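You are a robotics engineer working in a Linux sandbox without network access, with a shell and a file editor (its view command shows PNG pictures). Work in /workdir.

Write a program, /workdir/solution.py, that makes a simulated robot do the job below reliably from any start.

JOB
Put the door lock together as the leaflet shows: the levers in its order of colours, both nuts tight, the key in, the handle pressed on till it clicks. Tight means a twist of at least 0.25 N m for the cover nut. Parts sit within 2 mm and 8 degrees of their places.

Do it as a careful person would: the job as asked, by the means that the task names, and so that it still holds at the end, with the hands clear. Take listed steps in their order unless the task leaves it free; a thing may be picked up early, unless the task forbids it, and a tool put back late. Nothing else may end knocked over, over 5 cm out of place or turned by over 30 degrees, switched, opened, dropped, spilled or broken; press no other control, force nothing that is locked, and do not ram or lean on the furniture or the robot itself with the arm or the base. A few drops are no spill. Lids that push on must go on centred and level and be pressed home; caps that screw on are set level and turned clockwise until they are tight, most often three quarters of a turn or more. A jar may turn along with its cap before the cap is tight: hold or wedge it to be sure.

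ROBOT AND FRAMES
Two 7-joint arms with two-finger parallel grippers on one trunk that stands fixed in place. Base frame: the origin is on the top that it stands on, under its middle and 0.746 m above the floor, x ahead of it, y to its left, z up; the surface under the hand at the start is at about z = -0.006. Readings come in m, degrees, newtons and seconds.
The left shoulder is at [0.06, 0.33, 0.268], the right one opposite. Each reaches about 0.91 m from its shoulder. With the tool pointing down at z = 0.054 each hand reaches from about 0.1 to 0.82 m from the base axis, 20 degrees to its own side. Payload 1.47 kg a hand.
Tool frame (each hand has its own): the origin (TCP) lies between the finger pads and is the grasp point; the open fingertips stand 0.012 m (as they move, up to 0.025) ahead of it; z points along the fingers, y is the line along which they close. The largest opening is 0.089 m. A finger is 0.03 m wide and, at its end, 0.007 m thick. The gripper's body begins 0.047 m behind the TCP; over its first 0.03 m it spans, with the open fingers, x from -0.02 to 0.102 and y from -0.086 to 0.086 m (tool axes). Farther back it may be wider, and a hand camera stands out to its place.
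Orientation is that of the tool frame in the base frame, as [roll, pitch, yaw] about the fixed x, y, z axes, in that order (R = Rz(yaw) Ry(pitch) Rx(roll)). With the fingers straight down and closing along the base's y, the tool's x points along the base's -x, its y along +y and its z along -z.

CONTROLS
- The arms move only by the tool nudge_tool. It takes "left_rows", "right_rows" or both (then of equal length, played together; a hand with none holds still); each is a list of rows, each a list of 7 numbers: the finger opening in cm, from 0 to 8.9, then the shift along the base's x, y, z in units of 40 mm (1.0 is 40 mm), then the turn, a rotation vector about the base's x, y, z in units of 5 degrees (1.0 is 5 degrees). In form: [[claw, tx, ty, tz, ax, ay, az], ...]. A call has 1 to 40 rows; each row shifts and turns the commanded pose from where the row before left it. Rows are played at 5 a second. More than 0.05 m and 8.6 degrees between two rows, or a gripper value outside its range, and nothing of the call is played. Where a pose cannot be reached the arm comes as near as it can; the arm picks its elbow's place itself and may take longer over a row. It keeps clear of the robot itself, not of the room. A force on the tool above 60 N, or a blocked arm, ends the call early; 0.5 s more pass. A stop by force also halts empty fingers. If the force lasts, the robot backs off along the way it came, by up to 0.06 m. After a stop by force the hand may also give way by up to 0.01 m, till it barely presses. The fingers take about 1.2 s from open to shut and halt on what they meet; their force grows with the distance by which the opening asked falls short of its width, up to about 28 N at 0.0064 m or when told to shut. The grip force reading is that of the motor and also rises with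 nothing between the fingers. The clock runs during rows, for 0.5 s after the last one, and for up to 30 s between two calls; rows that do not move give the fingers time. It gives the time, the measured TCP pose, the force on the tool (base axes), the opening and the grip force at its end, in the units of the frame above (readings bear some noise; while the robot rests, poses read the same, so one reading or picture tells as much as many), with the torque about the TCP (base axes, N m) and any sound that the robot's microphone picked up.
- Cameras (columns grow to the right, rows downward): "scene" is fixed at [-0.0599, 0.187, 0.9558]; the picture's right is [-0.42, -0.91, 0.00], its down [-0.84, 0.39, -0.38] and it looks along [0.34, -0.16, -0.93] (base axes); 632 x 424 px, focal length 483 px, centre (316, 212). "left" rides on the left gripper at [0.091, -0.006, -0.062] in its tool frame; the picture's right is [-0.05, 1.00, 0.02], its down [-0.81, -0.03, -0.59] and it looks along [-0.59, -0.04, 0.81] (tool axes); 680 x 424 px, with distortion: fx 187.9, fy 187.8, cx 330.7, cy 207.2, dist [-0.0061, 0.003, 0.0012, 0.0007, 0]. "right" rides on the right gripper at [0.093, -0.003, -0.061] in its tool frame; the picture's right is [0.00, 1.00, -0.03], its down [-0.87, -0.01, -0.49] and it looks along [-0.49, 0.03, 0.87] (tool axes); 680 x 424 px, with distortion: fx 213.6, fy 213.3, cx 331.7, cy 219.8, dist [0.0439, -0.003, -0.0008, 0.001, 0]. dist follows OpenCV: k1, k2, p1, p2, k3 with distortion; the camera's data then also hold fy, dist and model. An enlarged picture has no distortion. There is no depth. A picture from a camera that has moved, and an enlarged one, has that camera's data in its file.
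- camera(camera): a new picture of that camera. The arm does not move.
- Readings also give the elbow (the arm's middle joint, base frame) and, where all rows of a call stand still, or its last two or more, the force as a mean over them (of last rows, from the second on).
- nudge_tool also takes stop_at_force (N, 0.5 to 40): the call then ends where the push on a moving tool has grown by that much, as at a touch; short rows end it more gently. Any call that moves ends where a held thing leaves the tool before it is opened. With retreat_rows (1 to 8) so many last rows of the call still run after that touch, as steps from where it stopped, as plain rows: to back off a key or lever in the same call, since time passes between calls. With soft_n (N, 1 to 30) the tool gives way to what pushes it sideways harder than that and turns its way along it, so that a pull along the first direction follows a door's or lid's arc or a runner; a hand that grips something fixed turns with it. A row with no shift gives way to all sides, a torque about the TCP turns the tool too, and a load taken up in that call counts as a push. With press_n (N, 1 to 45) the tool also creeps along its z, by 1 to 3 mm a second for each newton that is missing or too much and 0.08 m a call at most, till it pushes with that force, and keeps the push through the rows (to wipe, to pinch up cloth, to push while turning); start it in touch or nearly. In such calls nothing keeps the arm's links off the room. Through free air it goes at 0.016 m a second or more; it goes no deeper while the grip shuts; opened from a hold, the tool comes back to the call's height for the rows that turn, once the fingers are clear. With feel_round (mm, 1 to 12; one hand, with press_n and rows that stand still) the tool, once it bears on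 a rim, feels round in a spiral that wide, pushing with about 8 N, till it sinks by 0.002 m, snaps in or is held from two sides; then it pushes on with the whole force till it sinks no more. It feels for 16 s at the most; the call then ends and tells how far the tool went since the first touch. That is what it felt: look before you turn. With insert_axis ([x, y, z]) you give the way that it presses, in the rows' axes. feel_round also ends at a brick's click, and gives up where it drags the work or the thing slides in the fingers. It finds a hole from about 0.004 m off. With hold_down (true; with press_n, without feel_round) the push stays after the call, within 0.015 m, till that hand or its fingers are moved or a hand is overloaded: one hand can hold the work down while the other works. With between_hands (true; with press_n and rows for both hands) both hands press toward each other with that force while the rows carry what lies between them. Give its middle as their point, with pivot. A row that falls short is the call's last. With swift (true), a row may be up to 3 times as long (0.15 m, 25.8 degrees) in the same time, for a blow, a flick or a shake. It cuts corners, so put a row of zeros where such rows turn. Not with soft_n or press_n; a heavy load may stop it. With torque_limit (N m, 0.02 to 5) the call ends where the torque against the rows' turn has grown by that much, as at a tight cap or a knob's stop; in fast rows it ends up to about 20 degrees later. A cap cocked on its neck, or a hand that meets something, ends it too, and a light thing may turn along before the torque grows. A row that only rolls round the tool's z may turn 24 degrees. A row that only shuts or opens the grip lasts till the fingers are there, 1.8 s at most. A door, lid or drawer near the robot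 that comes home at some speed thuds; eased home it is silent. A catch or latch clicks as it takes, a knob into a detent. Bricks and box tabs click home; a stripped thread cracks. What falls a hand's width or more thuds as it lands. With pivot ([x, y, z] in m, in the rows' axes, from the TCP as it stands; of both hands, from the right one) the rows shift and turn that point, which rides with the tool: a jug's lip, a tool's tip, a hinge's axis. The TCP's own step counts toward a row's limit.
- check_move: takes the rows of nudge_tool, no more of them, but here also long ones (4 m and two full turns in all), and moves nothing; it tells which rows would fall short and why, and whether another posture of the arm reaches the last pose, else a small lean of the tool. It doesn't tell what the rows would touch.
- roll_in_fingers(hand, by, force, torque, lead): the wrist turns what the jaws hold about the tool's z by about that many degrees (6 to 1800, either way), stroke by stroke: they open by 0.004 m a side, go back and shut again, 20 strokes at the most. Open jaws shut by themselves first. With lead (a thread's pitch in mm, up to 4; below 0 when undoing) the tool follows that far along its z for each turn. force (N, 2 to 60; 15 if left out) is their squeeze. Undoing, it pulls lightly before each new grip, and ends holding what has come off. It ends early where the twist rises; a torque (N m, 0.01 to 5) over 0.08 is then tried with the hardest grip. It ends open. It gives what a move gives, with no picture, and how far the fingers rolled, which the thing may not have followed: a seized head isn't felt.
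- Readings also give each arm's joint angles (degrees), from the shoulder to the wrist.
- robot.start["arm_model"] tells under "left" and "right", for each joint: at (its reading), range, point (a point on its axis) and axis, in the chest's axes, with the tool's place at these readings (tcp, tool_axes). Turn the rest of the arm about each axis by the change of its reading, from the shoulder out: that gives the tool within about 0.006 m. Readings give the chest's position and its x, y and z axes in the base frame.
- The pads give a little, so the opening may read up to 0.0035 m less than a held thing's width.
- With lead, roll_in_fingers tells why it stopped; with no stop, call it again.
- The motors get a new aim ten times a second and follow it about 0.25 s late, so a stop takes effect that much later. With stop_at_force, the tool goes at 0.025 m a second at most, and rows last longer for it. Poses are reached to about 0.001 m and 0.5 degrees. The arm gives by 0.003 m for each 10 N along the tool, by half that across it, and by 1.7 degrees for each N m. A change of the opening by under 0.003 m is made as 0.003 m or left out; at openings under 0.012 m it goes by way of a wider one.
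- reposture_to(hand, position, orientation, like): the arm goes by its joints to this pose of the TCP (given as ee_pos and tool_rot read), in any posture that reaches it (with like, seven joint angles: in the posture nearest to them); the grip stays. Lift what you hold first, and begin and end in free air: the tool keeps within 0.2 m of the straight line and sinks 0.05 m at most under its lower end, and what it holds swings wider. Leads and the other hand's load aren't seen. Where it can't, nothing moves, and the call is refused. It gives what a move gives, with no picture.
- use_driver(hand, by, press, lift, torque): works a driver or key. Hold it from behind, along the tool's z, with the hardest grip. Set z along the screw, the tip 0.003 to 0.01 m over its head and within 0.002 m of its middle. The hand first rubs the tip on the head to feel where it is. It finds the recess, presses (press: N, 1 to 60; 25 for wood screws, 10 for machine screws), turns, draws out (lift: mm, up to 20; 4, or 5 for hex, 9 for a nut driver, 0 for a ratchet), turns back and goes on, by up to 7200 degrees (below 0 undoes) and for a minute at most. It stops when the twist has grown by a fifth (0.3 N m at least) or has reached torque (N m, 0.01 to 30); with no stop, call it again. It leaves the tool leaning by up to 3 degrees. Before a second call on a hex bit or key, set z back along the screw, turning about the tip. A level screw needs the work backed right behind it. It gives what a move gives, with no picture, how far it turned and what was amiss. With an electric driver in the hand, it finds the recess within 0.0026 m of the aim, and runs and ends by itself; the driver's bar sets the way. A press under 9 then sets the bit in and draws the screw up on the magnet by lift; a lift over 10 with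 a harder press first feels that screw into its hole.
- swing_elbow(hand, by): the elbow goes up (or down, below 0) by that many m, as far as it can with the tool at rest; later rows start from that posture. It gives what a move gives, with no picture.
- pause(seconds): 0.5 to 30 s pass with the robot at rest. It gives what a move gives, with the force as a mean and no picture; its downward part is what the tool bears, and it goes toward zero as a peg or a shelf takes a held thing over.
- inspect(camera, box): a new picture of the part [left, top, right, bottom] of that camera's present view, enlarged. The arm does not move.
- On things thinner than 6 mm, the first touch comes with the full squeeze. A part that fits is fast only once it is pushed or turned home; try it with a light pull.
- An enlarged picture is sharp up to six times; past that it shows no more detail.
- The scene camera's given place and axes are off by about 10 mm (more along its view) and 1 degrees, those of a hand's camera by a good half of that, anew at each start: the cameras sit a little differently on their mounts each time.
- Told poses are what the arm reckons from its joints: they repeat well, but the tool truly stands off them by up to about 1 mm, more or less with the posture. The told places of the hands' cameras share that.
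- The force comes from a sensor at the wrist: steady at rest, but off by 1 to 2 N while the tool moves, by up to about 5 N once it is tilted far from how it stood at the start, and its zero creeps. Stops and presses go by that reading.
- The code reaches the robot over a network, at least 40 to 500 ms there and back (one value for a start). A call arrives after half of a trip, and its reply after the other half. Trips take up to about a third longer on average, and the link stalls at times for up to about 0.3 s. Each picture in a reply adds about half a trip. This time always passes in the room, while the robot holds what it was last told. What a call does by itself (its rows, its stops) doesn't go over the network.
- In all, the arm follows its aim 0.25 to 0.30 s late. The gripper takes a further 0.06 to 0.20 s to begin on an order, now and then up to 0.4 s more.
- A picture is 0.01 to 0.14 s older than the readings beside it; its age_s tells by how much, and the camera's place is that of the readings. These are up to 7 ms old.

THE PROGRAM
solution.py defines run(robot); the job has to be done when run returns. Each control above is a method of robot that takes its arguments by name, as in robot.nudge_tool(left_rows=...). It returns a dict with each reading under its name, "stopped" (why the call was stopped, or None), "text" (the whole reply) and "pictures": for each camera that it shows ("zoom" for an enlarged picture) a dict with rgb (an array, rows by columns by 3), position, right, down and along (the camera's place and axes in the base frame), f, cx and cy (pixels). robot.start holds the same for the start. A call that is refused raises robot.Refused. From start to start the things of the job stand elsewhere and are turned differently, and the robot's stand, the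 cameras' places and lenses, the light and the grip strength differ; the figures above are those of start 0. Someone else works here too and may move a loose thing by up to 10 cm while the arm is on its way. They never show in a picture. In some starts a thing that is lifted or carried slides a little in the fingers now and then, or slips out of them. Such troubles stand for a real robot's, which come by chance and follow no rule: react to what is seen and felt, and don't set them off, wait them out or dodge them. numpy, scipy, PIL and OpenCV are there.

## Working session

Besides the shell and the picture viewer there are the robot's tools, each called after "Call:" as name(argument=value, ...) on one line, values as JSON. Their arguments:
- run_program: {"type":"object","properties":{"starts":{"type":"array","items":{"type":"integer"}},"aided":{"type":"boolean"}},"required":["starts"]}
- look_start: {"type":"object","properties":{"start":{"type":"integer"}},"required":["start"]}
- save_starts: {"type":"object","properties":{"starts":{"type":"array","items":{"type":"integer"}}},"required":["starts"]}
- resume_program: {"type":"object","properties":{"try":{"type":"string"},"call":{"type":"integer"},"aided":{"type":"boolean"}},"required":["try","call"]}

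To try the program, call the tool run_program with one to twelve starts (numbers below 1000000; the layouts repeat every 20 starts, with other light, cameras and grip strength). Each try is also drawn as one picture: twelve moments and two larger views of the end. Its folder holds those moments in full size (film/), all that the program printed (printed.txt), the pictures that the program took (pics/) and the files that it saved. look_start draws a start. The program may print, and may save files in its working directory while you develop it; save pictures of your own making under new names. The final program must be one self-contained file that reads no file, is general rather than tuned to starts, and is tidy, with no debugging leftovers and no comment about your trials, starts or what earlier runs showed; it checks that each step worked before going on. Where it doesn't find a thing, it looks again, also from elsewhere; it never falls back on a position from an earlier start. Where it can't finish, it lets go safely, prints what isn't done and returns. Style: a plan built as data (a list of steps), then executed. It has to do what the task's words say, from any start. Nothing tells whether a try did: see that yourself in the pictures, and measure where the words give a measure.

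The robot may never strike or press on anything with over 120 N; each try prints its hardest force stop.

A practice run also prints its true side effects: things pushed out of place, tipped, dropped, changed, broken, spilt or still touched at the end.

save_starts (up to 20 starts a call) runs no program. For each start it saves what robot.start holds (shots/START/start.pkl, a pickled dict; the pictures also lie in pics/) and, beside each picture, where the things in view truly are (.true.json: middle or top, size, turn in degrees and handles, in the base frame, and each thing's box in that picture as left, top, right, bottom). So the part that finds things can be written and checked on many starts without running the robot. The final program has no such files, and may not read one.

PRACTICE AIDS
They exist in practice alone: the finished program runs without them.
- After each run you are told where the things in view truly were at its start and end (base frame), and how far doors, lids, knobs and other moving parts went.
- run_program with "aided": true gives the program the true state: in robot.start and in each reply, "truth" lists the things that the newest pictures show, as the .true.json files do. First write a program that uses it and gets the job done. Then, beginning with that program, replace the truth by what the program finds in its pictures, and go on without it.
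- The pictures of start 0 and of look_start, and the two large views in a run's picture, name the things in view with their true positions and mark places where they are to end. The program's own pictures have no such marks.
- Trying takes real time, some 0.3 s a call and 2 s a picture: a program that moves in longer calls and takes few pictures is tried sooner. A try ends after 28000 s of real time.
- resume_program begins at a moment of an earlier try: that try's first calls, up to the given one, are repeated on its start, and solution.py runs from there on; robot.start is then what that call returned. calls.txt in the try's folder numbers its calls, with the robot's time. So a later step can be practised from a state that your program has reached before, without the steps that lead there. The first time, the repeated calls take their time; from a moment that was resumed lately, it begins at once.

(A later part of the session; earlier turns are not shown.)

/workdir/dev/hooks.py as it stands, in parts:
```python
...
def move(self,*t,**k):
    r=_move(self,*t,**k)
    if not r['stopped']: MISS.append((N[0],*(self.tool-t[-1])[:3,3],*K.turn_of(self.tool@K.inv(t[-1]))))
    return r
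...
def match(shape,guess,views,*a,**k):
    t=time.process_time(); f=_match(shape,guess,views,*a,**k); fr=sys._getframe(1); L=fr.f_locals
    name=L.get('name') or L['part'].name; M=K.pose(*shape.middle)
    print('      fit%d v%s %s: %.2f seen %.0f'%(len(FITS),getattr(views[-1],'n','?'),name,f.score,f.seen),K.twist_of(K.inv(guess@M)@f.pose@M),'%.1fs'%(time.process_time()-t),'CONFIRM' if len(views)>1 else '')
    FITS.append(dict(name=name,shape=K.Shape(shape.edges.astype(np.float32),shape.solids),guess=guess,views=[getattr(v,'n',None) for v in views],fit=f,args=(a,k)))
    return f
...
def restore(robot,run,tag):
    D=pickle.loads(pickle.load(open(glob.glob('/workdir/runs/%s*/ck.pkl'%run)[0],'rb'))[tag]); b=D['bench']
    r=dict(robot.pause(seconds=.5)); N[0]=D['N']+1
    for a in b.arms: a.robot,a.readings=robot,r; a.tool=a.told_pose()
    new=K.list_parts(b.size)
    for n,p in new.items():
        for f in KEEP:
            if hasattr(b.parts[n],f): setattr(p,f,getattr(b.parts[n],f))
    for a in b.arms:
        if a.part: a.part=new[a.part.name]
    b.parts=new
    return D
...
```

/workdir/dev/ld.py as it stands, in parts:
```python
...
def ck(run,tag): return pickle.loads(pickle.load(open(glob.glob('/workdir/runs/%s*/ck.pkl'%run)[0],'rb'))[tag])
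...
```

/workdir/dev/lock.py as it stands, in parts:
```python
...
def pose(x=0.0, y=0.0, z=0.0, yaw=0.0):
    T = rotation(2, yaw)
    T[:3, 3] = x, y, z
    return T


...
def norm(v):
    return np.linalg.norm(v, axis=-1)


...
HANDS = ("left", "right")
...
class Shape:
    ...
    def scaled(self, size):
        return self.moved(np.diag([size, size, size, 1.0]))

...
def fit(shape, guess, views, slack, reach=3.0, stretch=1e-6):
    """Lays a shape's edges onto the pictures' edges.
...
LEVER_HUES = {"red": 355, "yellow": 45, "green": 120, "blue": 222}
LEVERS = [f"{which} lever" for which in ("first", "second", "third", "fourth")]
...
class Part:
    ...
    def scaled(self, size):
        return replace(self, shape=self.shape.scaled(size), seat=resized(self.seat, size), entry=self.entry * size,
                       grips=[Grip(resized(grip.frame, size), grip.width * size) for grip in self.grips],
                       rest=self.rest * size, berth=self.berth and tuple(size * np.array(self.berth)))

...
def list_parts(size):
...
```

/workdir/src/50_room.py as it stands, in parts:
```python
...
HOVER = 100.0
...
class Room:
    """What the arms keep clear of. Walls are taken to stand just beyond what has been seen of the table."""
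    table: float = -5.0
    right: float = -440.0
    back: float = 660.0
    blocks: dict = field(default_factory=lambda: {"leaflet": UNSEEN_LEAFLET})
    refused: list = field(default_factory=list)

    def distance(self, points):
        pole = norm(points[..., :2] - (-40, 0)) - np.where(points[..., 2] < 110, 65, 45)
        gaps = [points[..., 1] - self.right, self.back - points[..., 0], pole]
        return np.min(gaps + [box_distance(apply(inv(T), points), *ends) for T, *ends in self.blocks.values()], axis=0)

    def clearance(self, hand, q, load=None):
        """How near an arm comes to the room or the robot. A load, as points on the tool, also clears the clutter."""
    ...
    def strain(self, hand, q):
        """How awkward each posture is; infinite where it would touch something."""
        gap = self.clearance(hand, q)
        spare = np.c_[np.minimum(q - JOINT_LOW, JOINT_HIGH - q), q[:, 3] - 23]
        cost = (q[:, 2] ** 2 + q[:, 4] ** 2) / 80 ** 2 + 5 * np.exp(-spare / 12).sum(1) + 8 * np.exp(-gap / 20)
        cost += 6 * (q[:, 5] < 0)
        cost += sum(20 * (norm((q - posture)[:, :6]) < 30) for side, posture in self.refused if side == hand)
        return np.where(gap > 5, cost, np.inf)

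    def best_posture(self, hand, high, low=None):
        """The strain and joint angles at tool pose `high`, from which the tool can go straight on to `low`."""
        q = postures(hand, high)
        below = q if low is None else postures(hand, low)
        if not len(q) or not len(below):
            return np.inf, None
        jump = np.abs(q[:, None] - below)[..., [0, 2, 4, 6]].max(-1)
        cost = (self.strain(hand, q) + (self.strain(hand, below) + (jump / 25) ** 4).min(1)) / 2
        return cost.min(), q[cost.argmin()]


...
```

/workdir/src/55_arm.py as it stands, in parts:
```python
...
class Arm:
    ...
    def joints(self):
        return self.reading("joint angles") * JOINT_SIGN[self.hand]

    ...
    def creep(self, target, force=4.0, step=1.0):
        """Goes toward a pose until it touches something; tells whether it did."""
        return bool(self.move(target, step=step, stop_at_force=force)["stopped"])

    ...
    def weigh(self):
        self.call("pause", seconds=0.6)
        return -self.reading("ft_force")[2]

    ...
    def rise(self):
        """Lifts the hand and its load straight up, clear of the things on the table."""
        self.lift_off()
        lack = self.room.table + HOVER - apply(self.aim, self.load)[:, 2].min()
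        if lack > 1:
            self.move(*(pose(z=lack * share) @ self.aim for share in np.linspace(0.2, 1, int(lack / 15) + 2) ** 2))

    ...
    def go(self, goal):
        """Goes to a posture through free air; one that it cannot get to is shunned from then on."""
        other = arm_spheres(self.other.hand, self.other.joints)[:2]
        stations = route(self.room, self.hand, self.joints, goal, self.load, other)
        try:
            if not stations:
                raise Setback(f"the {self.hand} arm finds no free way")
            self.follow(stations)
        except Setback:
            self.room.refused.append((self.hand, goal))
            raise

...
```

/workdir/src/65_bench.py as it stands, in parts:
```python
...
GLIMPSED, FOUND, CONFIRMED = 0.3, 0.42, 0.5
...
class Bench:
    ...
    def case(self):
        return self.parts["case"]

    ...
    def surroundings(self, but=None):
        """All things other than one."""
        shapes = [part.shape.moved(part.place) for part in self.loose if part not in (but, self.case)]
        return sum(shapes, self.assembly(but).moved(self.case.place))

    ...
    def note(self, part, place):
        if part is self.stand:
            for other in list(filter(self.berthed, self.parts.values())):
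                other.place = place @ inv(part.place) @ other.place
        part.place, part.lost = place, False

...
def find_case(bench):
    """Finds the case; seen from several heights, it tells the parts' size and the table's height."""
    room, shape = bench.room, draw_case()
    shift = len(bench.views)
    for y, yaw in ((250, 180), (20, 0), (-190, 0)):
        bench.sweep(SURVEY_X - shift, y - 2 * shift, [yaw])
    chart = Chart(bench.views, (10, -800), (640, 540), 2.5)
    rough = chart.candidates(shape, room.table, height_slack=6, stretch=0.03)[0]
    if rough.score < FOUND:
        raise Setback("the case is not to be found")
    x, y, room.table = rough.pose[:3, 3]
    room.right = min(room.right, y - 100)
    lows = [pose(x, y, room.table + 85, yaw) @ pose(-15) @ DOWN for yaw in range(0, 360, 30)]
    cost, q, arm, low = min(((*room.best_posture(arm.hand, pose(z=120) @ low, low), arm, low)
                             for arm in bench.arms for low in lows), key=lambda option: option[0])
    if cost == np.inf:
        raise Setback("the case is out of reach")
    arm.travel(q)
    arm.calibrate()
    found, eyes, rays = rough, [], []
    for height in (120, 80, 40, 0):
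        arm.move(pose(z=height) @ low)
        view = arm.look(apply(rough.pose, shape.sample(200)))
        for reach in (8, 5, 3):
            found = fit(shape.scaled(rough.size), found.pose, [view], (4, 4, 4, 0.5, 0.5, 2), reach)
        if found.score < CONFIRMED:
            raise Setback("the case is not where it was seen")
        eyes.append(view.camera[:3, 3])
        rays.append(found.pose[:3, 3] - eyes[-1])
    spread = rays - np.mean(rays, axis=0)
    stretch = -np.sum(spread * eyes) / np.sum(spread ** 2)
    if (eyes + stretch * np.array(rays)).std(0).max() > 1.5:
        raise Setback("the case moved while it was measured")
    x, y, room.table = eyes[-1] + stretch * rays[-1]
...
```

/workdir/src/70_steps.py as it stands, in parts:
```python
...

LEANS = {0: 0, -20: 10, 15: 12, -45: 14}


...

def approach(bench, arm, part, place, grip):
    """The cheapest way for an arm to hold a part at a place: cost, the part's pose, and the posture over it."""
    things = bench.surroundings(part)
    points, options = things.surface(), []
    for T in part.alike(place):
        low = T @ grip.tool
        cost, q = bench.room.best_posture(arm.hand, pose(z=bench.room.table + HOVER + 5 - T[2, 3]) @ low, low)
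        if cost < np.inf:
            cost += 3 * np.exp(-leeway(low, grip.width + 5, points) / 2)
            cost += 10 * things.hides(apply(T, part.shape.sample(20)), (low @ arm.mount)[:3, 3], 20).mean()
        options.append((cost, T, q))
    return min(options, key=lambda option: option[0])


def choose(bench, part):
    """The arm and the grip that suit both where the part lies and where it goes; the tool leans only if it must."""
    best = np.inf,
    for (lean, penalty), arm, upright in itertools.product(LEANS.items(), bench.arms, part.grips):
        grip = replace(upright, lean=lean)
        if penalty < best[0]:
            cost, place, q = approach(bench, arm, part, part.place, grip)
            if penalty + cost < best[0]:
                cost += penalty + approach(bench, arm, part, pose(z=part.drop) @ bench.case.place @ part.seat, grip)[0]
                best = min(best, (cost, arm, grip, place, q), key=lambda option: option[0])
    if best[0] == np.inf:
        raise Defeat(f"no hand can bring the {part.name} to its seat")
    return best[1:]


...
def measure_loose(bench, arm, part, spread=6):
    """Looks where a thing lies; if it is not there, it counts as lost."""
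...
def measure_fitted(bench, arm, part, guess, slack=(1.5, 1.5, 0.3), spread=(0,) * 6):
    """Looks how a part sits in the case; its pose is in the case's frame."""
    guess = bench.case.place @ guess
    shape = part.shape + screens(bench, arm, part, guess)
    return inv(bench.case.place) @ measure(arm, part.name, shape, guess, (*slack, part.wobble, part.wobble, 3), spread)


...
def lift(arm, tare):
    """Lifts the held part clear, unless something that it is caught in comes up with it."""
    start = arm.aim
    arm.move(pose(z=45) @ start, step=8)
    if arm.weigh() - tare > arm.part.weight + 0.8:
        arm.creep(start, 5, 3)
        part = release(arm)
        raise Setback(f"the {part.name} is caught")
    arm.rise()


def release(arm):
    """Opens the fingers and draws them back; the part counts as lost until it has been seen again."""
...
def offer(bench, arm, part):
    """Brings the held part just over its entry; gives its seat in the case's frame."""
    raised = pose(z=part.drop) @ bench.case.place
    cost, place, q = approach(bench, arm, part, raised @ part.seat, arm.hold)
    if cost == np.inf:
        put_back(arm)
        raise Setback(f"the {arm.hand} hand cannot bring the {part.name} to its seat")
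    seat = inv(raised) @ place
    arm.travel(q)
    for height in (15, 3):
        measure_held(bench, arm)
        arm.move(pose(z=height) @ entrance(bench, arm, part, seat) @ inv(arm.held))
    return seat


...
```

```bash
cd /workdir && cat src/35_drawings.py src/40_vision.py src/45_search.py; cat dev/tp.py dev/sum.sh dev/lg.sh dev/ld.py
```

```text
# ---------------------------------------------------------------- the hand and the lock's parts, at nominal size

FLOOR, RIM, LID = 2.73, 24.57, 27.5
HUB, PIVOT, KEYWAY = (-50.23, 7.74), (-9.57, -11.64), (17.5, -34.3)
STUDS = (-17.32, 23.23), (55.32, -37.83)
STUMP = (-21.23, 0.0)
LEVER_THICKNESS = 2.75
THREAD, PITCH = 6.3, 1.0
STAND_TOP, HANDLE_TOP, SPRING_RADIUS = 20.7, 53.4, 5.65
LEAFLET_SLOPE = rotation(0, 60)
LEAFLET_LABELS = (103.6, 240.3), (173.9, 240.3), (-178.6, 147.9), (-108.4, 147.9)


def fingertip(gap):
    """How far the fingertips stand ahead of the tool's origin at this opening."""
    return np.sqrt(55 ** 2 - (gap / 2 - 8.935) ** 2) - 30.04


def draw_fingers(gap):
    finger = (prism(rounded(1.4, 38.8, -14.6, 14.6, 2.85), 0, 2.05)
              + prism(rounded(0, 40, -15.85, 15.85, 4), 2.05, 7, skip=range(4, 11))
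              + solid([rectangle(17, 50, -11, 11)], 7, 12.7) + solid([rectangle(37, 80, -19, 19)], 2, 24))
    finger = finger.moved(pose(0, gap / 2, fingertip(gap), 90) @ rotation(1, 90))
    return finger + finger.moved(pose(yaw=180))


def hand_boxes(gap):
    """Low and high corners of the boxes that enclose the hand's half on the side of positive y."""
    tip, y = fingertip(gap), gap / 2
    wedge = [[(-16, y, tip - 50), (16, y + 7.7 + 0.45 * up, tip - up)] for up in range(0, 36, 3)]
    return np.array(wedge + [[(-20, y, tip - 50), (20, y + 24, tip - 34)], [(-20, 0, -80), (20, y + 42, tip - 50)],
                             [(-20, 0, -100), (102, 45, -47)]])


def draw_case():
    walls = [(-72.5, -50.3), (69.94, -50.3), (69.94, -47.6), (-69.8, -47.6), (-69.8, 47.6), (69.94, 47.6),
             (69.94, 50.3), (-72.5, 50.3)]
    shape = box(-72.5, 72.5, -50.3, 50.3, 0, FLOOR) + prism(walls, FLOOR, RIM, skip=(1, 5))
    for *outline, top in ((69.94, 72.5, -50.3, -26.98, RIM), (69.94, 72.5, 3.61, 19.53, RIM),
                          (69.94, 72.5, 42.46, 50.3, RIM), (-5.43, 3.92, 31.2, 35.0, 12.12),
                          (-5.43, 3.92, 42.37, 46.3, 12.12), (22.95, 27.04, 19.54, 32.58, 20.62),
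                          (30.16, 53.25, 16.7, 19.9, 12.47), (30.16, 53.25, 32.5, 34.9, 12.47),
                          (30.16, 53.25, 19.9, 32.5, 8.42)):
        shape += box(*outline, FLOOR, top, 0.33)
    shape += turned([(12.79, FLOOR), (12.79, 8.32), (10.77, 8.32), (9.63, 7.11), (9.63, FLOOR)], *HUB)
    shape += turned([(6.76, FLOOR), (6.76, 6.87), (5.29, 6.87), (3.33, 5.05), (3.33, FLOOR)], *KEYWAY)
    shape += turned([(2.92, FLOOR), (2.92, 22.39), (1.75, 24.44)], *PIVOT)
    shape += turned([(1.92, FLOOR), (1.92, 15.16), (0.97, 17.12)], -42.51, 30.02)
    for stud in STUDS:
        shape += turned([(4.26, FLOOR), (4.26, RIM), (2.93, RIM), (2.93, 37.78), (1.95, 39.45)], *stud)
    return shape


def draw_latch():
    head = [(0, -10.25), (6.76, -10.25), (6.76, -13.24), (12.47, -13.24), (12.47, -10.25), (18.06, -10.25),
            (29.63, 8.0), (29.63, 10.25), (12.47, 10.25), (12.47, 13.24), (6.76, 13.24), (6.76, 10.25), (0, 10.25)]
    return (prism(head, 0, 18.8, radius=0.4) + box(-117.6, 0, 5.04, 10.25, 0, 7.5, 0.3)
            + box(-117.6, -112.35, -5.6, 5.04, 0, 12.3, 0.3))


def draw_dead_bolt():
    tail = [(-72.5, -9.61), (-44.68, -9.61), (-41.74, -5.82), (-28.03, -5.82), (-25.16, -11.53), (0, -11.53),
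            (0, 11.51), (-72.5, 11.51)]
    return (box(0, 33.5, -14.56, 14.56, 0, 19.1, 1.2) + prism(tail, 0, 3.45, [rectangle(-65.42, -47.76, -3.5, 3.5)])
            + turned([(2.25, 3.45), (2.25, 16.5), (1.17, 19.55)], *STUMP))


def draw_follower():
    return (turned([(9.16, 0), (9.16, 23.68), (8.23, 24.75)]) + marking(rectangle(-4.15, 4.15, -4.15, 4.15), 24.75)
            + box(-3.78, 3.78, 8.5, 25.1, 6.2, 12.45, 1.0).weighted(2))


def draw_spring():
    turns = np.linspace(0, 10, 420)
    x = np.interp(turns, (0, 1.2, 8.8, 10), (-12.85, -11.73, 11.73, 12.85))
    coil = tube(np.c_[x, 4.8 * np.cos(2 * np.pi * turns), 4.8 * np.sin(2 * np.pi * turns)], 0.85)
    return coil + solid([disc(4.0)], -12, 12).moved(rotation(1, 90))


def draw_lever():
    """The belly and the gate differ from lever to lever, and are left out."""
    outline = [(-7.6, -6.7), (-2.8, -11.5), (13.53, -12.45), (20.25, -9.5), (34, -9.5), (40.8, -12.45),
               (51.2, -12.45), (53.15, 0), (51.2, 12.45), (-2.8, 11.5), (-7.6, 6.7)]
    holes = [rectangle(27, 33.5, -5.2, 4.45), rectangle(37.2, 44.7, -3.45, 3.45), disc(3.7, n=12)]
    return (prism(outline, 0, LEVER_THICKNESS, holes, skip=(2, 3, 4, 12, 18))
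            + marking(rectangle(7.28, 24.7, -8.53, 10.85), LEVER_THICKNESS).weighted(0.5))


def draw_spacer():
    return turned([(7.78, 0.37), (7.78, 5.23), (7.41, 5.6), (3.83, 5.6), (3.24, 5.0), (3.24, 0.59)])


def draw_cover():
    x, y = KEYWAY
    keyhole = [*disc(3.77, x, y, 12)[np.r_[10:12, 0:9]], (x - 2.16, -45.8), (x + 2.16, -45.8)]
    holes = [disc(10.0, *HUB, 36), keyhole] + [disc(3.5, *stud, 14) for stud in STUDS]
    return (prism(rectangle(-72.5, 72.5, -50.3, 50.3), 0, LID - RIM, holes)
            + box(-8.63, 24.0, -13.38, 1.75, LID - RIM, 12.1, 0.6))


def draw_nut():
    return turned([(11.45, 7.8), (11.45, 18.2), (11.2, 19.0), (3.78, 19.0), (3.15, 18.4), (3.15, 7.8)])


def draw_key():
    bow = prism(disc(12.13, n=60), -2.3, 2.3, radius=1.1) + rod((0, 0, -1.8), (0, 0, 1.8), 12.13).weighted(3)
    shank = rod((0, 0, 0), (0, 0, 48), 2.86) + solid([disc(2.8)], 0, 48)
    return bow.moved(pose(z=61.2) @ rotation(1, 90)) + shank + box(-1.5, 1.5, -11.25, -2, 5, 17.5, 0.3)


def draw_spindle():
    return box(-3.84, 3.84, -3.84, 3.84, 0, 56.7, 0.7)


def draw_rose():
    return turned([(20.3, 0), (20.3, 6.11), (18.85, 7.82), (6.89, 7.82), (5.89, 6.82), (5.89, 1.0)])


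def draw_handle():
    radius, height, curve, length = 8.9, 44.5, 11.0, 107.3
    angles = np.linspace(0, np.pi / 2, 19)
    outward = np.c_[np.cos(angles), 0 * angles, np.sin(angles)]
    path = curve * outward + (-curve, 0, height - curve)
    bend = tube(path, radius)
    for a in np.radians(np.arange(-60, 61, 6)):
        normals, ring = np.cos(a) * outward + (0, np.sin(a), 0), np.sin(a) * outward - (0, np.cos(a), 0)
        bend += edge_rows(path[1:], ring[1:], normals[:-1], normals[1:], radius)
    bar = (rod((0, 0, curve), (0, 0, length), radius) + solid([disc(8.7)], curve, length)
           + turned([(radius, length - 0.1), (radius, length)]))
    neck = (turned([(9.2, 0), (9.2, 20)]) + rod((0, 0, 20), (0, 0, height - curve), radius)
            + solid([disc(8.7)], 0, height - curve / 2))
    return neck + bend + bar.moved(pose(z=height) @ rotation(1, -90))


def draw_stand():
    sockets = [rectangle(-73.2, -62, -23.9, -12.7), rectangle(-18.5, -11, -30.6, -13.8)]
    return (prism(rectangle(-91.8, 91.8, -40.4, 51.8), 0, STAND_TOP, sockets)
            + box(34, 62.7, -28.3, -24.7, STAND_TOP, 23.7) + box(34, 62.7, -11.9, -8.3, STAND_TOP, 23.7)
            + box(-32.75, -23.3, 24, 44.3, STAND_TOP, 56.3))


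def draw_leaflet():
    """The sheet, its grid of panels, and the finished lock in its last panel."""
    frames = [rectangle(-220, 220, 3.6, 320.4), rectangle(122.1, 197.9, 25.7, 80)]
    frames += [rectangle(-211.4, 211.4, 12.1, 288.2), rectangle(-211.4, 211.4, 104.3, 196.4)]
    frames += [rectangle(-141, -70.5, 12.1, 288.2), rectangle(0, 141, 104.3, 288.2), rectangle(70.5, 211.4, 12.1, 288.2)]
    return sum((marking(frame, 0, 3.0) for frame in frames), Shape()).moved(LEAFLET_SLOPE)
# ---------------------------------------------------------------- measuring in pictures

@dataclass
class View:
    """An undistorted picture, its camera, the shapes that may hide things in it, and the pose of its hand."""
    rgb: np.ndarray
    camera: np.ndarray
    focal: float
    centre: np.ndarray
    screens: Shape
    tool: np.ndarray

    def __post_init__(self):
        self.tone = cv2.GaussianBlur(np.log(self.rgb.astype(np.float32) + 40), (0, 0), 0.7)
        self.station = tuple(np.rint(self.camera[:3, 3] / 10))

    def project(self, points):
        c = apply(inv(self.camera), points)
        return c[..., :2] / np.maximum(c[..., 2:], 1.0) * self.focal + self.centre

    def contains(self, uv, border=3):
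        return np.all((uv > border) & (uv < np.array(self.rgb.shape[1::-1]) - 1 - border), axis=-1)

    def merit(self, points):
        """How well each point shows: best from straight above, zero where hidden."""
        uv, eye = self.project(points), self.camera[:3, 3]
        merit = unit(eye - points)[:, 2] * self.contains(uv, 8)
        merit[merit > 0] *= ~self.screens.hides(points[merit > 0], eye)
        return merit

    def colours(self, points):
        """The colours of those points that show."""
        uv = self.project(points)
        uv = np.rint(uv[self.contains(uv) & ~self.screens.hides(points, self.camera[:3, 3])]).astype(int)
        return self.rgb[uv[:, 1], uv[:, 0]].astype(float)


@dataclass
class Probes:
    """Lines across a shape's edges, with the offsets and strengths of the picture's edges along each."""
    points: np.ndarray
    normals: np.ndarray
    weights: np.ndarray
    pixel: np.ndarray
    offsets: np.ndarray
    strengths: np.ndarray

    def nearest(self, shift, spread):
        """The most likely offset for each probe when it has moved by `shift`, and the belief in it."""
        belief = self.strengths * np.exp(-0.5 * ((self.offsets - shift[:, None]) / spread[:, None]) ** 2)
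        best = np.arange(len(belief)), belief.argmax(1)
        return self.offsets[best], belief[best]


def probe(shape, T, view, reach, limit=900):
    """Finds the picture's edges within `reach` of those of the shape at pose T."""
    eye = apply(inv(T), view.camera[:3, 3])
    edges = shape.edges[view.contains(view.project(apply(T, shape.edges[:, :3])), -60)]
    stride = len(edges) // (2 * limit) + 1
    p, t, w = Shape(edges[::stride], shape.solids).outline(eye)
    world = apply(T, p)
    keep = view.contains(view.project(world), 5) & ~view.screens.hides(world, view.camera[:3, 3], 1.0)
    p, t, w = p[keep], t[keep], w[keep] * stride
    if not len(p):
        return p, p, w, w, np.zeros((0, 5)), np.zeros((0, 5))
    m = unit(np.cross(t, eye - p))
    uv, ahead, aside = (view.project(apply(T, p + d)) for d in (0, 0.1 * t, 0.1 * m))
    along = unit(ahead - uv)
    across = along[:, ::-1] * (1, -1)
    rate = ((aside - uv) * across).sum(1) * 10
    across, pixel = across * np.sign(rate)[:, None], 1 / np.abs(rate)
    n = int(np.clip(reach / np.median(pixel), 3, 60)) + 3
    steps = np.arange(-n, n + 1)
    grid = uv[:, None] + steps[:, None] * across[:, None]
    strips = [cv2.remap(view.tone, (grid + k * along[:, None]).astype(np.float32), None, cv2.INTER_LINEAR,
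                        borderMode=cv2.BORDER_REPLICATE) for k in (-2, 0, 2)]
    mean = sum(strips) / 3
    slope = norm(mean[:, 2:] - mean[:, :-2]) / 2
    skew = norm(strips[2] - strips[0])[:, 2:-2] / 4
    left, mid, right = slope[:, :-2], slope[:, 1:-1], slope[:, 2:]
    peak = (mid > left) & (mid >= right)
    strength = peak * mid ** 2 / (mid ** 2 + 0.016 ** 2 + (2.5 * skew) ** 2) * (0.85 + 0.15 * np.tanh(mid / 0.1))
    offset = steps[2:-2] + peak * 0.5 * (left - right) / np.minimum(left - 2 * mid + right, -1e-9)
    best = np.arange(len(p))[:, None], np.argsort(-strength, axis=1)[:, :5]
    return p, m, w, pixel, offset[best] * pixel[:, None], strength[best]


def probe_all(shape, T, views, reach):
    return Probes(*map(np.concatenate, zip(*(probe(shape, T, view, reach) for view in views))))


@dataclass
class Fit:
    """A measured pose, the share of the shape's edges that the pictures bear out, and how much of it shows."""
    pose: np.ndarray
    score: float = 0.0
    seen: float = 0.0
    size: float = 1.0


def best_start(probes, J, reach, slack):
    """The shift and turn, on a coarse grid, that brings most probes onto an edge."""
    pick = slice(None, None, len(J) // 250 + 1)
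    w, J = probes.weights[pick], J[pick] * slack
    gain, axes = np.linalg.eigh(J.T @ (J * w[:, None]) / w.sum())
    gain, axes = np.sqrt(np.maximum(gain[-3:], 1e-9)), axes[:, -3:]
    step = max(reach / 9, 0.2)
    spans = [np.arange(-n, n + 1) * step / g for g in gain for n in [int(min(0.7 * reach, 2.5 * g) / step)]]
    grid = np.stack(np.meshgrid(*spans), -1).reshape(-1, 3) @ axes.T
    bins = np.arange(-60, 61) * step / 3
    table = (probes.strengths[pick, :, None] * np.exp(-0.5 * ((probes.offsets[pick, :, None] - bins) / step) ** 2))
    index = np.clip(np.rint(grid @ J.T * 3 / step).astype(int) + 60, 0, 120)
    score = table.max(1)[np.arange(len(J)), index] @ w / w.sum() - 0.004 * norm(grid) ** 2
    return grid[score.argmax()] * slack, step


def fit(shape, guess, views, slack, reach=3.0, stretch=1e-6):
    """Lays a shape's edges onto the pictures' edges.

    `slack` tells how far the guess may be off along and about the shape's axes, `stretch` how far its size.
    """
    slack = np.r_[slack, stretch]
    total = np.zeros(7)
    for stage, span in enumerate((reach, max(reach / 3, 1.0), 0.8)):
        probes = probe_all(shape.scaled(1 + total[6]), guess @ twist(total), views, span)
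        if len(probes.points) < 12:
            return Fit(guess)
        p, m = probes.points, probes.normals
        J = np.c_[m, np.radians(np.cross(p, m)), (p * m).sum(1)]
        x, coarse = best_start(probes, J, reach, slack) if stage == 0 else (np.zeros(7), span / 3)
        fine = 0.1 + 0.5 * probes.pixel
        for blur in np.geomspace(1.5 * coarse, 0.03, 8):
            offset, belief = probes.nearest(J @ x, fine + blur)
            w = belief * probes.weights / (fine + blur) ** 2 / 8
            x = np.linalg.solve(J.T @ (J * w[:, None]) + np.diag(slack ** -2), J.T @ (w * offset) - total / slack ** 2)
        total += x
    belief = probes.nearest(J @ x, 1.6 * fine)[1]
    return Fit(guess @ twist(total), belief @ probes.weights / probes.weights.sum(), probes.weights.sum(), 1 + total[6])


def match(shape, guess, views, slack, spread, frame=None, reach=4.0, sure=0.72):
    """Fits a shape; unless that fit is sure, also from guesses that lie off by `spread`, which have to fit better.

    Slack and spread go by the axes of `frame`, or else by the base's axes through the shape's middle.
    """
    def merit(found):
        off = twist_of(inv(frame) @ found.pose) / slack
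        return found.score - 0.015 * np.log1p(off @ off)

    frame = pose(*apply(guess, shape.middle)) if frame is None else frame
    shape = shape.moved(inv(frame) @ guess)
    best = fit(shape, frame, views, slack, reach)
    if best.score < sure:
        starts = itertools.product(*({-off, 0, off} for off in spread))
        other = max((fit(shape, frame @ twist(start), views, slack, reach) for start in starts), key=merit)
        for _ in range(2):
            other = fit(shape, other.pose, views, slack, reach)
            best = other if merit(other) > merit(best) + 0.03 else best
    return replace(best, pose=best.pose @ inv(frame) @ guess)
# ---------------------------------------------------------------- searching pictures for a shape

class Chart:
    """Pictures redrawn as seen from straight above, at any height, to search for things that lie level."""
    DIRECTIONS = 12

    def __init__(self, views, low, high, cell=1.25):
        self.views, self.low, self.cell, self.pitch = views, np.array(low[:2], float), cell, 2.4 * cell
        self.cells = ((np.array(high[:2]) - self.low) / self.cell).astype(int)
        self.layers = {}

    def picture(self, z):
        """The plane at height z, two pixels a cell, each from the view that sees it best, and that view's number."""
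        size, step = tuple(2 * self.cells), self.cell / 2
        x, y = (np.linspace(a, a + n * self.cell, n // 4) for a, n in zip(self.low, self.cells))
        points = np.stack([*np.meshgrid(x, y), np.full((len(y), len(x)), z)], -1).reshape(-1, 3)
        merit = np.array([view.merit(points) for view in self.views])
        source = np.where(merit.max(0) > 0, merit.argmax(0), 255).astype(np.uint8).reshape(len(y), -1)
        source = cv2.resize(source, size, interpolation=cv2.INTER_NEAREST)
        plane = np.array([[step, 0, self.low[0] - step / 2], [0, step, self.low[1] - step / 2], [0, 0, z], [0, 0, 1]])
        tone = np.zeros((*source.shape, 3), np.float32)
        for k, view in enumerate(self.views):
            lens = np.array([[view.focal, 0, view.centre[0], 0], [0, view.focal, view.centre[1], 0], [0, 0, 1, 0]])
            blur = max(0.5 * step * view.focal / abs(view.camera[2, 3] - z), 0.1)
            warped = cv2.warpPerspective(cv2.GaussianBlur(view.tone, (0, 0), blur), lens @ inv(view.camera) @ plane,
                                         size, flags=cv2.INTER_LINEAR | cv2.WARP_INVERSE_MAP,
                                         borderMode=cv2.BORDER_REPLICATE)
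            cv2.copyTo(warped, np.uint8(source == k), tone)
        return tone, source

    def layer(self, level):
        """For each direction, how surely an edge that runs that way lies at each cell."""
        if level not in self.layers:
            tone, source = self.picture(level * self.pitch)
            gx, gy = (cv2.Sobel(tone, -1, k, 1 - k, scale=1 / 8) for k in (1, 0))
            c, s = (cv2.blur(v @ np.ones(3, np.float32), (3, 3)) for v in (gy * gy - gx * gx, -2 * gx * gy))
            power = np.hypot(c, s) + 1e-12
            strength = power / (power + 0.016 ** 2 + 0.15 * cv2.dilate(power, np.ones((5, 5))))
            strength[cv2.morphologyEx(source, cv2.MORPH_GRADIENT, np.ones((5, 5))) > 0] = 0
            maps = []
            for a in np.arange(self.DIRECTIONS, dtype=np.float32) * np.float32(2 * np.pi / self.DIRECTIONS):
                aligned = np.clip(2.5 * (c * np.cos(a) + s * np.sin(a)) / power - 1.4, 0, 1)
                fine = cv2.dilate(np.uint8(255 * strength * aligned), np.ones((3, 3)))
                maps.append(cv2.resize(fine, tuple(self.cells), interpolation=cv2.INTER_AREA))
            self.layers[level] = np.uint8(np.clip(maps - 0.5 * np.mean(maps, axis=0, dtype=np.float32), 0, 255))
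        return self.layers[level]

    def search(self, shape, z, yaws, count, allowed=None):
        """The likeliest poses of a shape at height z, within a range of yaws, whose middle is at an allowed place."""
        span = yaws[1] - yaws[0]
        p, t, w = shape.outline(np.array([0.0, 0.0, 1e5]))
        pick = np.searchsorted(np.cumsum(w), (np.arange(90) + 0.5) * w.sum() / 90)
        middle = np.r_[(p.min(0) + p.max(0))[:2] / 2, 0]
        p, t = p[pick] - middle, t[pick]
        reach = int(norm(p[:, :2]).max() / self.cell) + 2
        levels = np.rint((p[:, 2] + z) / self.pitch).astype(int)
        layers = {k: np.pad(self.layer(k), ((0, 0), (reach, reach), (reach, reach))) for k in set(levels)}
        nx, ny = self.cells
        best, best_yaw = np.zeros((ny, nx), np.uint16), np.zeros((ny, nx), np.float32)
        for yaw in np.linspace(*yaws, int(np.radians(span) * reach / 1.6) + 1, endpoint=False):
            shifts = np.rint(apply(pose(yaw=yaw), p)[:, :2] / self.cell).astype(int) + reach
            ways = np.rint((np.degrees(np.arctan2(t[:, 1], t[:, 0])) + yaw) * self.DIRECTIONS / 180).astype(int)
            score = np.zeros_like(best)
            for (i, j), level, way in zip(shifts, levels, ways % self.DIRECTIONS):
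                score += layers[level][way, j:j + ny, i:i + nx]
            best_yaw[score > best] = yaw
            np.maximum(best, score, out=best)
        if allowed:
            spots = self.low + self.cell * np.mgrid[:nx:4, :ny:4].T
            best *= cv2.resize(np.uint8(allowed(np.insert(spots, 2, z, axis=-1))), (nx, ny))
        found = []
        for _ in range(count):
            j, i = np.unravel_index(best.argmax(), best.shape)
            spot = pose(*(self.low + self.cell * np.array([i, j])), z, best_yaw[j, i])
            found += [spot @ pose(yaw=flip) @ pose(*-middle) for flip in (0, 180) if flip < span or not flip]
            cv2.circle(best, (int(i), int(j)), 7, 0, -1)
        return found

    def candidates(self, shape, z, yaws=(0, 360), count=6, allowed=None, height_slack=0.7, stretch=1e-6):
        """Searches for a shape, and rates each find by the pictures from the two places that see it best."""
        stations = [list(group) for _, group in itertools.groupby(self.views, lambda view: view.station)]
        slack, found = (2, 2, height_slack, 0.1, 0.1, 4), []
        for guess in self.search(shape, z, yaws, count, allowed):
            points = apply(guess, shape.sample(30))
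            merit = np.array([np.max([view.merit(points) for view in views], axis=0).mean() for views in stations])
            best = np.argsort(-merit)[:2]
            fits = [fit(shape, guess, stations[k], slack, 2.4 * self.cell, stretch) for k in best]
            found.append(replace(fits[0], score=np.average([f.score for f in fits], weights=merit[best] ** 3 + 1e-9)))
        return sorted(found, key=lambda f: -f.score)
"""offline planner test"""
from ld import *
import lock as K,sys
LEAF={20:(498,100,-88,.912),21:(521,-104,-107,.897),22:(482,-434,-92,1.026),23:(517,1,-93,.917),25:(549,27,-82,1.016),26:(510,-1,-96,1),27:(504,-325,-89,.967),28:(508,-329,-94,.977),29:(526,-93,-96,.887),30:(493,-49,-98,1),31:(579,-344,-89,1),34:(500,-153,-89,.906),35:(503,58,-86,.99),36:(457,-200,-86,.99),24:(509,10,-95,1)}
def truths(s):
    try: return pickle.load(open('tt%d.pkl'%s,'rb'))
    except Exception:
        T=survey(s)[1]
        for t in truth(s%20): T.setdefault(t['name'],t)
        pickle.dump(T,open('tt%d.pkl'%s,'wb'));return T
NAMES={'case':('lock case',0,0),'cover':('lock cover',0,0),'latch bolt':('latch bolt',-44,0),'dead bolt':('dead bolt',-19.5,0),'rose':('handle rose',0,0),'follower':('brass follower',0,8),'first nut':('cover nut',0,0),'second nut':('cover nut 2',0,0),'spacer':('nylon spacer',0,0),'handle':('door handle',-49,0),'spring':('coil spring',0,0),'key':('door key',0,0),'spindle':('square spindle',0,0),**{c+' lever':(c+' lock lever',22.8,0) for c in LEVER_HUES}}
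ORDER=['latch bolt','follower','spring','dead bolt']+[c+' lever' for c in LEVER_HUES]+['spacer','cover','first nut','second nut','key','spindle','rose','handle']
def make(s):
    T=truths(s);b=ck('010','latch bolt')['bench'];z=T['lock case']['foot_top_z'][0]*1000
    b.size=T['lock case']['size'][0]/.145;b.parts=list_parts(b.size);b.room=Room(table=z)
    for a in b.arms: a.room=b.room
    k,p=(np.array(T[n]['centre'])*1000 for n in('door key','square spindle'))
    st=pose(*k[:2],z,np.degrees(np.arctan2(*(k-p)[1::-1])))@pose(14.75,18.35);b.note(b.parts['stand'],st)
    for n,(m,x,y) in NAMES.items():
        P=b.parts[n]
        if m in T: b.note(P,tpose(T[m],z+P.rest)@pose(-x,-y))
        elif n=='handle': b.note(P,st@pose(60,30,P.rest))
    x,y,yaw,sz=LEAF.get(s,(520,b.case.place[1,3],-92,1));sh=pose(x,y,z,yaw)@LEAFLET_SLOPE
    b.room.blocks['leaflet']=sh,sz*np.array([-222,0,-300]),sz*np.array([222,322,0]);b.room.back=apply(sh,(0,322*sz,0))[0]+20
    b.fence();b.room.right=min(b.room.right,*(apply(p.place,p.shape.edges[:,:3])[:,1].min()-130 for p in b.parts.values() if not p.lost));return b
MOVES=[]
def follow(self,stations):
    for q in stations: self.readings[self.hand+'_joint angles']=q*JOINT_SIGN[self.hand];MOVES.append(q)
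if __name__=='__main__':
  Arm.follow=follow
  for s in map(int,sys.argv[1:]):
    b=make(s);o=[];t0=time.time();MOVES.clear()
    for n in ORDER:
        P=b.parts[n];nn=n[:3]+n[-1]
        if P.lost: continue
        try:
            arm,grip,place,q=choose(b,P);c1=approach(b,arm,P,place,grip)[0];c2,_,q2=approach(b,arm,P,pose(z=P.drop)@b.case.place@P.seat,grip)
            if c1>9 or c2>12 or grip.lean: o.append('%s:%s%.0f+%.0f(l%.0f)'%(nn,arm.hand[0]+('L%d '%grip.lean if grip.lean else '')+'F'*int(q[5]<0)+'f'*int(q2[5]<0),c1,c2,leeway(place@grip.tool,grip.width+5,surroundings(b,P).surface())))
            g=q;arm.travel(q);arm.part,arm.held=P,inv(grip.tool);g=q2;arm.travel(q2)
        except Setback as e: o.append('%s:NOHAND'%nn if 'no hand' in str(e) else '\n   %s:NOWAY %s solo=%s %s->%s other %s\n'%(nn,arm.hand[0],bool(route(b.room,arm.hand,arm.joints,g,arm.load)),arm.joints.astype(int),g.astype(int),arm.other.joints.astype(int)))
        for a in b.arms: a.part=None
        P.fitted=P.seat
    print(s,'%.0fs %d moves'%(time.time()-t0,len(MOVES)),*o,flush=True)
#!/bin/bash
# sum.sh RUN: setbacks, sounds, slips per start
for d in /workdir/runs/$1*; do echo "--- $(basename $d)"; awk '/^== /{tag=$0; sub(/ cpu.*/,"",tag)} /Trying|Setback|LOOSE|CONFIRM|together|Stopped|heard|left the tool|feel_round|REFUSED|GAVE/{if(tag!=last){print tag; last=tag}; l=$0; if(l==prev){n++} else {print substr(l,1,'${2:-170}')}; prev=l}' $d/log.txt; done
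#!/bin/bash
# short log: without plain moves
cut -c1-${2:-400} /workdir/runs/$1*/log.txt | grep -v -E "(nudge|repos).*\] +$|repos.*cl[0-9]+ +$"
from lock import *
import pickle,glob,time
from mont import mont
np.set_printoptions(precision=2,suppress=True,linewidth=170)
def unpack(d):
    v=View(np.ascontiguousarray(cv2.imdecode(d['jpg'],1)[...,::-1]),d['camera'],d['focal'],d['centre'],draw_fingers(d['gap']).weighted(0).moved(d['tool']),d['tool']);v.d=d;return v
def load(n,s=None):
    f=glob.glob('/workdir/runs/%03d_start%s/views.pkl'%(n,s or '*'))[0]; return pickle.load(open(f,'rb'))
def draw(shape,T,v,k=1,gam=1,im=None):
    if im is None: im=cv2.resize((255*(v.rgb/255.)**gam).astype(np.uint8),None,fx=k,fy=k,interpolation=cv2.INTER_CUBIC)
    P=Probes(*probe(shape,T,v,1))
    if len(P.points):
        b=P.nearest(np.zeros(len(P.points)),1.6*(.1+.5*P.pixel))[1]
        for u,x in zip(v.project(apply(T,P.points)),b): cv2.circle(im,tuple(np.rint(((u+.5)*k-.5)*8).astype(int)),6,(0,255,0) if x>.5 else (255,0,0),-1,cv2.LINE_AA,3)
    return im
from tr import truth
def survey(s):
    f=sorted(glob.glob('/workdir/runs/00[679]_start%d/views.pkl'%s))[-1];D=pickle.load(open(f,'rb'))
    V=[unpack(d) for d in D['views']];T=truth(s%20)
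    for d in D['views']:
        for t in d['truth'] or []:
            if not any(o['name']==t['name'] for o in T): T.append(t)
    TT={}
    for d in D['views'][::-1]+[D]:
        for t in d['truth'] or []:
            n=t['name']
            if n in TT and n=='cover nut' and norm(np.subtract(TT[n]['centre'],t['centre']))>.01: n+=' 2'
            TT.setdefault(n,t)
    return V,TT
def rectv(v,F,xr,yr,k=3,gam=.7):
    xs=np.arange(xr[0],xr[1],1/k);ys=np.arange(yr[1],yr[0],-1/k)
    P=np.stack([*np.meshgrid(xs,ys),np.zeros((len(ys),len(xs)))],-1)
    return np.uint8(255*(cv2.remap(v.rgb,v.project(apply(F,P)).astype(np.float32),None,cv2.INTER_CUBIC)/255)**gam)
def tpose(t,z=None): return pose(t['centre'][0]*1000,t['centre'][1]*1000,t['foot_top_z'][0]*1000 if z is None else z,t['yaw'])
def show(D,ids,out='a.png',cols=3,scale=1,gam=.7,plain=False):
    ims=[]
    for i in ids:
        F=D['fits'][i];v=unpack(D['views'][F['views'][-1]])
        im=draw(Shape() if plain else Shape(F['shape'].edges.astype(float),F['shape'].solids).scaled(F['fit'].size),F['fit'].pose,v,1,gam)
        cv2.putText(im,'%d %s %.2f'%(i,F['name'],F['fit'].score),(4,20),0,.7,(0,255,255),2);ims.append(im)
    mont(ims,out,cols,scale)
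def showv(D,ids,out='a.png',cols=3,scale=1,gam=.7):
    ims=[]
    for i in ids:
        im=np.uint8(255*(unpack(D['views'][i]).rgb/255)**gam);cv2.putText(im,'v%d'%i,(4,20),0,.7,(0,255,255),2);ims.append(im)
    mont(ims,out,cols,scale)
def ck(run,tag): return pickle.loads(pickle.load(open(glob.glob('/workdir/runs/%s*/ck.pkl'%run)[0],'rb'))[tag])
def showm(L,out='a.png',cols=3,scale=.75,gam=.7):
    """L: (run,start,view) -> best fit in that view"""
    ims=[];cache={}
    for r,s,n in L:
        if (r,s) not in cache: cache.clear();cache[r,s]=load(r,s)
        D=cache[r,s];v=unpack(D['views'][n]);Fs=[F for F in D['fits'] if F['views'][-1]==n]
        F=max(Fs,key=lambda F:F['fit'].score) if Fs else None
        im=draw(Shape(F['shape'].edges.astype(float),F['shape'].solids).scaled(F['fit'].size),F['fit'].pose,v,1,gam) if F else np.uint8(255*(v.rgb/255)**gam)
        cv2.putText(im,'%d:%d %s'%(s,n,'%s %.2f'%(F['name'],F['fit'].score) if F else ''),(4,20),0,.7,(0,255,255),2);ims.append(im)
    mont(ims,out,cols,scale)
```

```bash
cd /workdir && python - <<'EOF'
import re
def sub(f,a,b):
    s=open(f).read(); assert s.count(a)==1,(f,a,s.count(a)); open(f,'w').write(s.replace(a,b))
sub('src/50_room.py','''        cost += 6 * (q[:, 5] < 0)
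        cost += sum(20 * (norm((q - posture)[:, :6]) < 30) for side, posture in self.refused if side == hand)
        return np.where(gap > 5, cost, np.inf)

    def best_posture(self, hand, high, low=None):
        """The strain and joint angles at tool pose `high`, from which the tool can go straight on to `low`."""
''','''        for posture in self.refused[hand]:
            cost += np.select([norm((q - posture)[:, :6]) < near for near in (15, 30)], (np.inf, 20))
        return np.where(gap > 5, cost, np.inf)

    def best_posture(self, hand, high, low=None, wrist=1):
        """The strain and joint angles at tool pose `high`, from which the tool can go straight on to `low`.

        The wrist should bend to the side that the sign of `wrist` tells: bending it over swings the tool wide.
        """
''')
sub('src/50_room.py','''** 4).min(1)) / 2
''','''** 4).min(1)) / 2
        cost += 25 * (wrist * q[:, 5] < 0)
''')
sub('src/50_room.py','refused: list = field(default_factory=list)','refused: dict = field(default_factory=lambda: {hand: [] for hand in HANDS})')
sub('src/55_arm.py','self.room.refused.append((self.hand, goal))','self.room.refused[self.hand].append(goal)')
sub('src/70_steps.py','''LEANS = {0: 0, -20: 10, 15: 12, -45: 14}
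''','''LEAN_COSTS = {0: 0, -20: 10, 15: 12, -45: 14}
WRIST_COSTS = {1: 0, -1: 16}
''')
sub('src/70_steps.py','def approach(bench, arm, part, place, grip):','def approach(bench, arm, part, place, grip, wrist=1):')
sub('src/70_steps.py','''        cost, q = bench.room.best_posture(arm.hand, pose(z=bench.room.table + HOVER + 5 - T[2, 3]) @ low, low)
''','''        high = pose(z=bench.room.table + HOVER + 5 - T[2, 3]) @ low
        cost, q = bench.room.best_posture(arm.hand, high, low, wrist)
''')
sub('src/70_steps.py','''    best = np.inf,
    for (lean, penalty), arm, upright in itertools.product(LEANS.items(), bench.arms, part.grips):
        grip = replace(upright, lean=lean)
        if penalty < best[0]:
            cost, place, q = approach(bench, arm, part, part.place, grip)
            if penalty + cost < best[0]:
                cost += penalty + approach(bench, arm, part, pose(z=part.drop) @ bench.case.place @ part.seat, grip)[0]
''','''    best, goal = (np.inf,), pose(z=part.drop) @ bench.case.place @ part.seat
    for wrist, lean, arm, upright in itertools.product(WRIST_COSTS, LEAN_COSTS, bench.arms, part.grips):
        grip, penalty = replace(upright, lean=lean), WRIST_COSTS[wrist] + LEAN_COSTS[lean]
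        if penalty < best[0]:
            cost, place, q = approach(bench, arm, part, part.place, grip, wrist)
            if penalty + cost < best[0]:
                cost += penalty + approach(bench, arm, part, goal, grip, q[5])[0]
''')
sub('src/70_steps.py','approach(bench, arm, part, raised @ part.seat, arm.hold)','approach(bench, arm, part, raised @ part.seat, arm.hold, arm.joints[5])')
sub('src/70_steps.py','''    start = arm.aim
    arm.move(pose(z=45) @ start, step=8)
    if arm.weigh() - tare > arm.part.weight + 0.8:
        arm.creep(start, 5, 3)
        part = release(arm)
''','''    part, start = arm.part, arm.aim
    arm.move(pose(z=45) @ start, step=8)
    if arm.weigh() - tare > part.weight + 0.8:
        arm.creep(start, 5, 3)
        release(arm)
''')
sub('src/70_steps.py','''    arm.rise()
    return part
''','''    arm.rise()
''')
sub('src/70_steps.py','''    release(arm)
    measure_loose(bench, arm, bench.case)
    bench.note(part, bench.case.place @ measure_fitted(bench, arm, part, seat, spread=(3, 3, 0, 0, 0, 8)))
    if not''','''    """Opens the fingers, and looks whether the part stays in its seat."""
    release(arm)
    try:
        part.fitted = seat
        measure_loose(bench, arm, bench.case)
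        bench.note(part, bench.case.place @ measure_fitted(bench, arm, part, seat, spread=(3, 3, 0, 0, 0, 8)))
    finally:
        part.fitted, bench.case.lost = None, False
    if not''')
sub('src/65_bench.py','''    if rough.score < FOUND:''','''    if rough.score < GLIMPSED:''')
sub('src/65_bench.py','''        for reach in (8, 5, 3):
            found = fit(shape.scaled(rough.size), found.pose, [view], (4, 4, 4, 0.5, 0.5, 2), reach)
''','''        for reach in (6, 3):
            found = match(shape.scaled(rough.size), found.pose, [view], (4, 4, 4, 0.5, 0.5, 2), (8, 8, 8, 0, 0, 0),
                          reach=reach, sure=0.6)
''')
s=open('dev/tp.py').read()
s=s.replace("**{c+' lever':(c+' lock lever',22.8,0) for c in LEVER_HUES}","**{n:(c+' lock lever',22.8,0) for n,c in zip(LEVERS,LEVER_HUES)}").replace("[c+' lever' for c in LEVER_HUES]","LEVERS").replace("surroundings(b,P)","b.surroundings(P)").replace("except Setback as e","except (Setback,Defeat) as e").replace("ck('010','latch bolt')","ck('033_start45','set_in latch bolt')").replace("c1=approach(b,arm,P,place,grip)[0]","c1=approach(b,arm,P,place,grip,q[5])[0]").replace("@P.seat,grip)","@P.seat,grip,q[5])")
open('dev/tp.py','w').write(s)
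s=open('dev/hooks.py').read()
s=s.replace("    new=K.list_parts(b.size)\n","    if isinstance(b.room.refused,list): b.room.refused=K.Room().refused\n    new=K.list_parts(b.size)\n")
open('dev/hooks.py','w').write(s)
EOF
cat > dev/ed.py <<'EOF'
def sub(f,a,b):
    import glob
    f=glob.glob('/workdir/src/%s*'%f)[0] if isinstance(f,int) else f
    s=open(f).read(); assert s.count(a)==1,(f,a,s.count(a)); open(f,'w').write(s.replace(a,b))
EOF
./build.sh; cd dev; export OMP_NUM_THREADS=1; (python tp.py 20 21 22 23 24 25 26 27 28 29 > o1.txt 2>&1 &  python tp.py 30 31 32 33 34 35 36 37 38 39 > o2.txt 2>&1; wait); cat o1.txt o2.txt; grep "^==" ../runs/033_start45/log.txt | tail -2;  grep "^==" ../runs/033_start48/log.txt | tail -2
```

```text
20 14s 58 moves spar:rL15 5+2(l20) covr:rL-20 6+3(l20) sect:lL-45 5+1(l20)
21 11s 47 moves sprg:l11+3(l-2) covr:lL15 3+1(l20)
22 10s 39 moves keyy:rL-20 1+4(l20)
23 11s 45 moves sprg:l10+3(l-2) covr:rL15 5+0(l20)
24 12s 56 moves sprg:lL-20 1+4(l2) covr:lL-20 3+1(l20)
25 11s 52 moves folr:rL-20 3+1(l20) sprg:l10+3(l-2)
26 13s 58 moves spar:rL15 3+2(l20) covr:rL-20 7+2(l20)
27 15s 53 moves firr:r4+13(l20) covr:r1+12(l20) sect:lL-20 0+2(l20) keyy:rL-45 3+2(l11)
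28 23s 61 moves folr:r1+14(l18) firr:rL-45 4+8(l18) secr:rL-45 2+7(l16) thir:rL-45 3+6(l20) four:rL-45 2+6(l20) spar:lL15 0+4(l20) covr:rL-45 4+3(l20) sect:lL15 0+4(l20) keyy:rL-45 1+3(l9) spie:rL-20 1+4(l19)
29 12s 45 moves
30 11s 41 moves folr:lL-45 5+2(l20)
31 10s 52 moves
32 11s 43 moves folr:rL-45 5+2(l20) firr:rL-20 5+4(l16)
33 11s 53 moves folr:rL-45 3+4(l20)
34 11s 42 moves sect:l11+0(l20)
35 11s 38 moves folr:NOHAND sprg:lL15 5+2(l-1)
36 14s 65 moves firr:r2+12(l15) secr:rL-45 6+7(l15) four:r9+10(l20) covr:rL-45 4+3(l20) sect:lL-20 1+2(l20) keyy:rL-45 3+2(l11)
37 11s 45 moves
38 12s 55 moves folr:lL-45 7+3(l20) four:lL-20 7+4(l20)
39 12s 55 moves firr:rL-45 7+4(l20)
== set_in spacer call 290 cpu 75
== set_in cover call 320 cpu 80
== set_in spacer call 351 cpu 84
== set_in cover call 385 cpu 92
```

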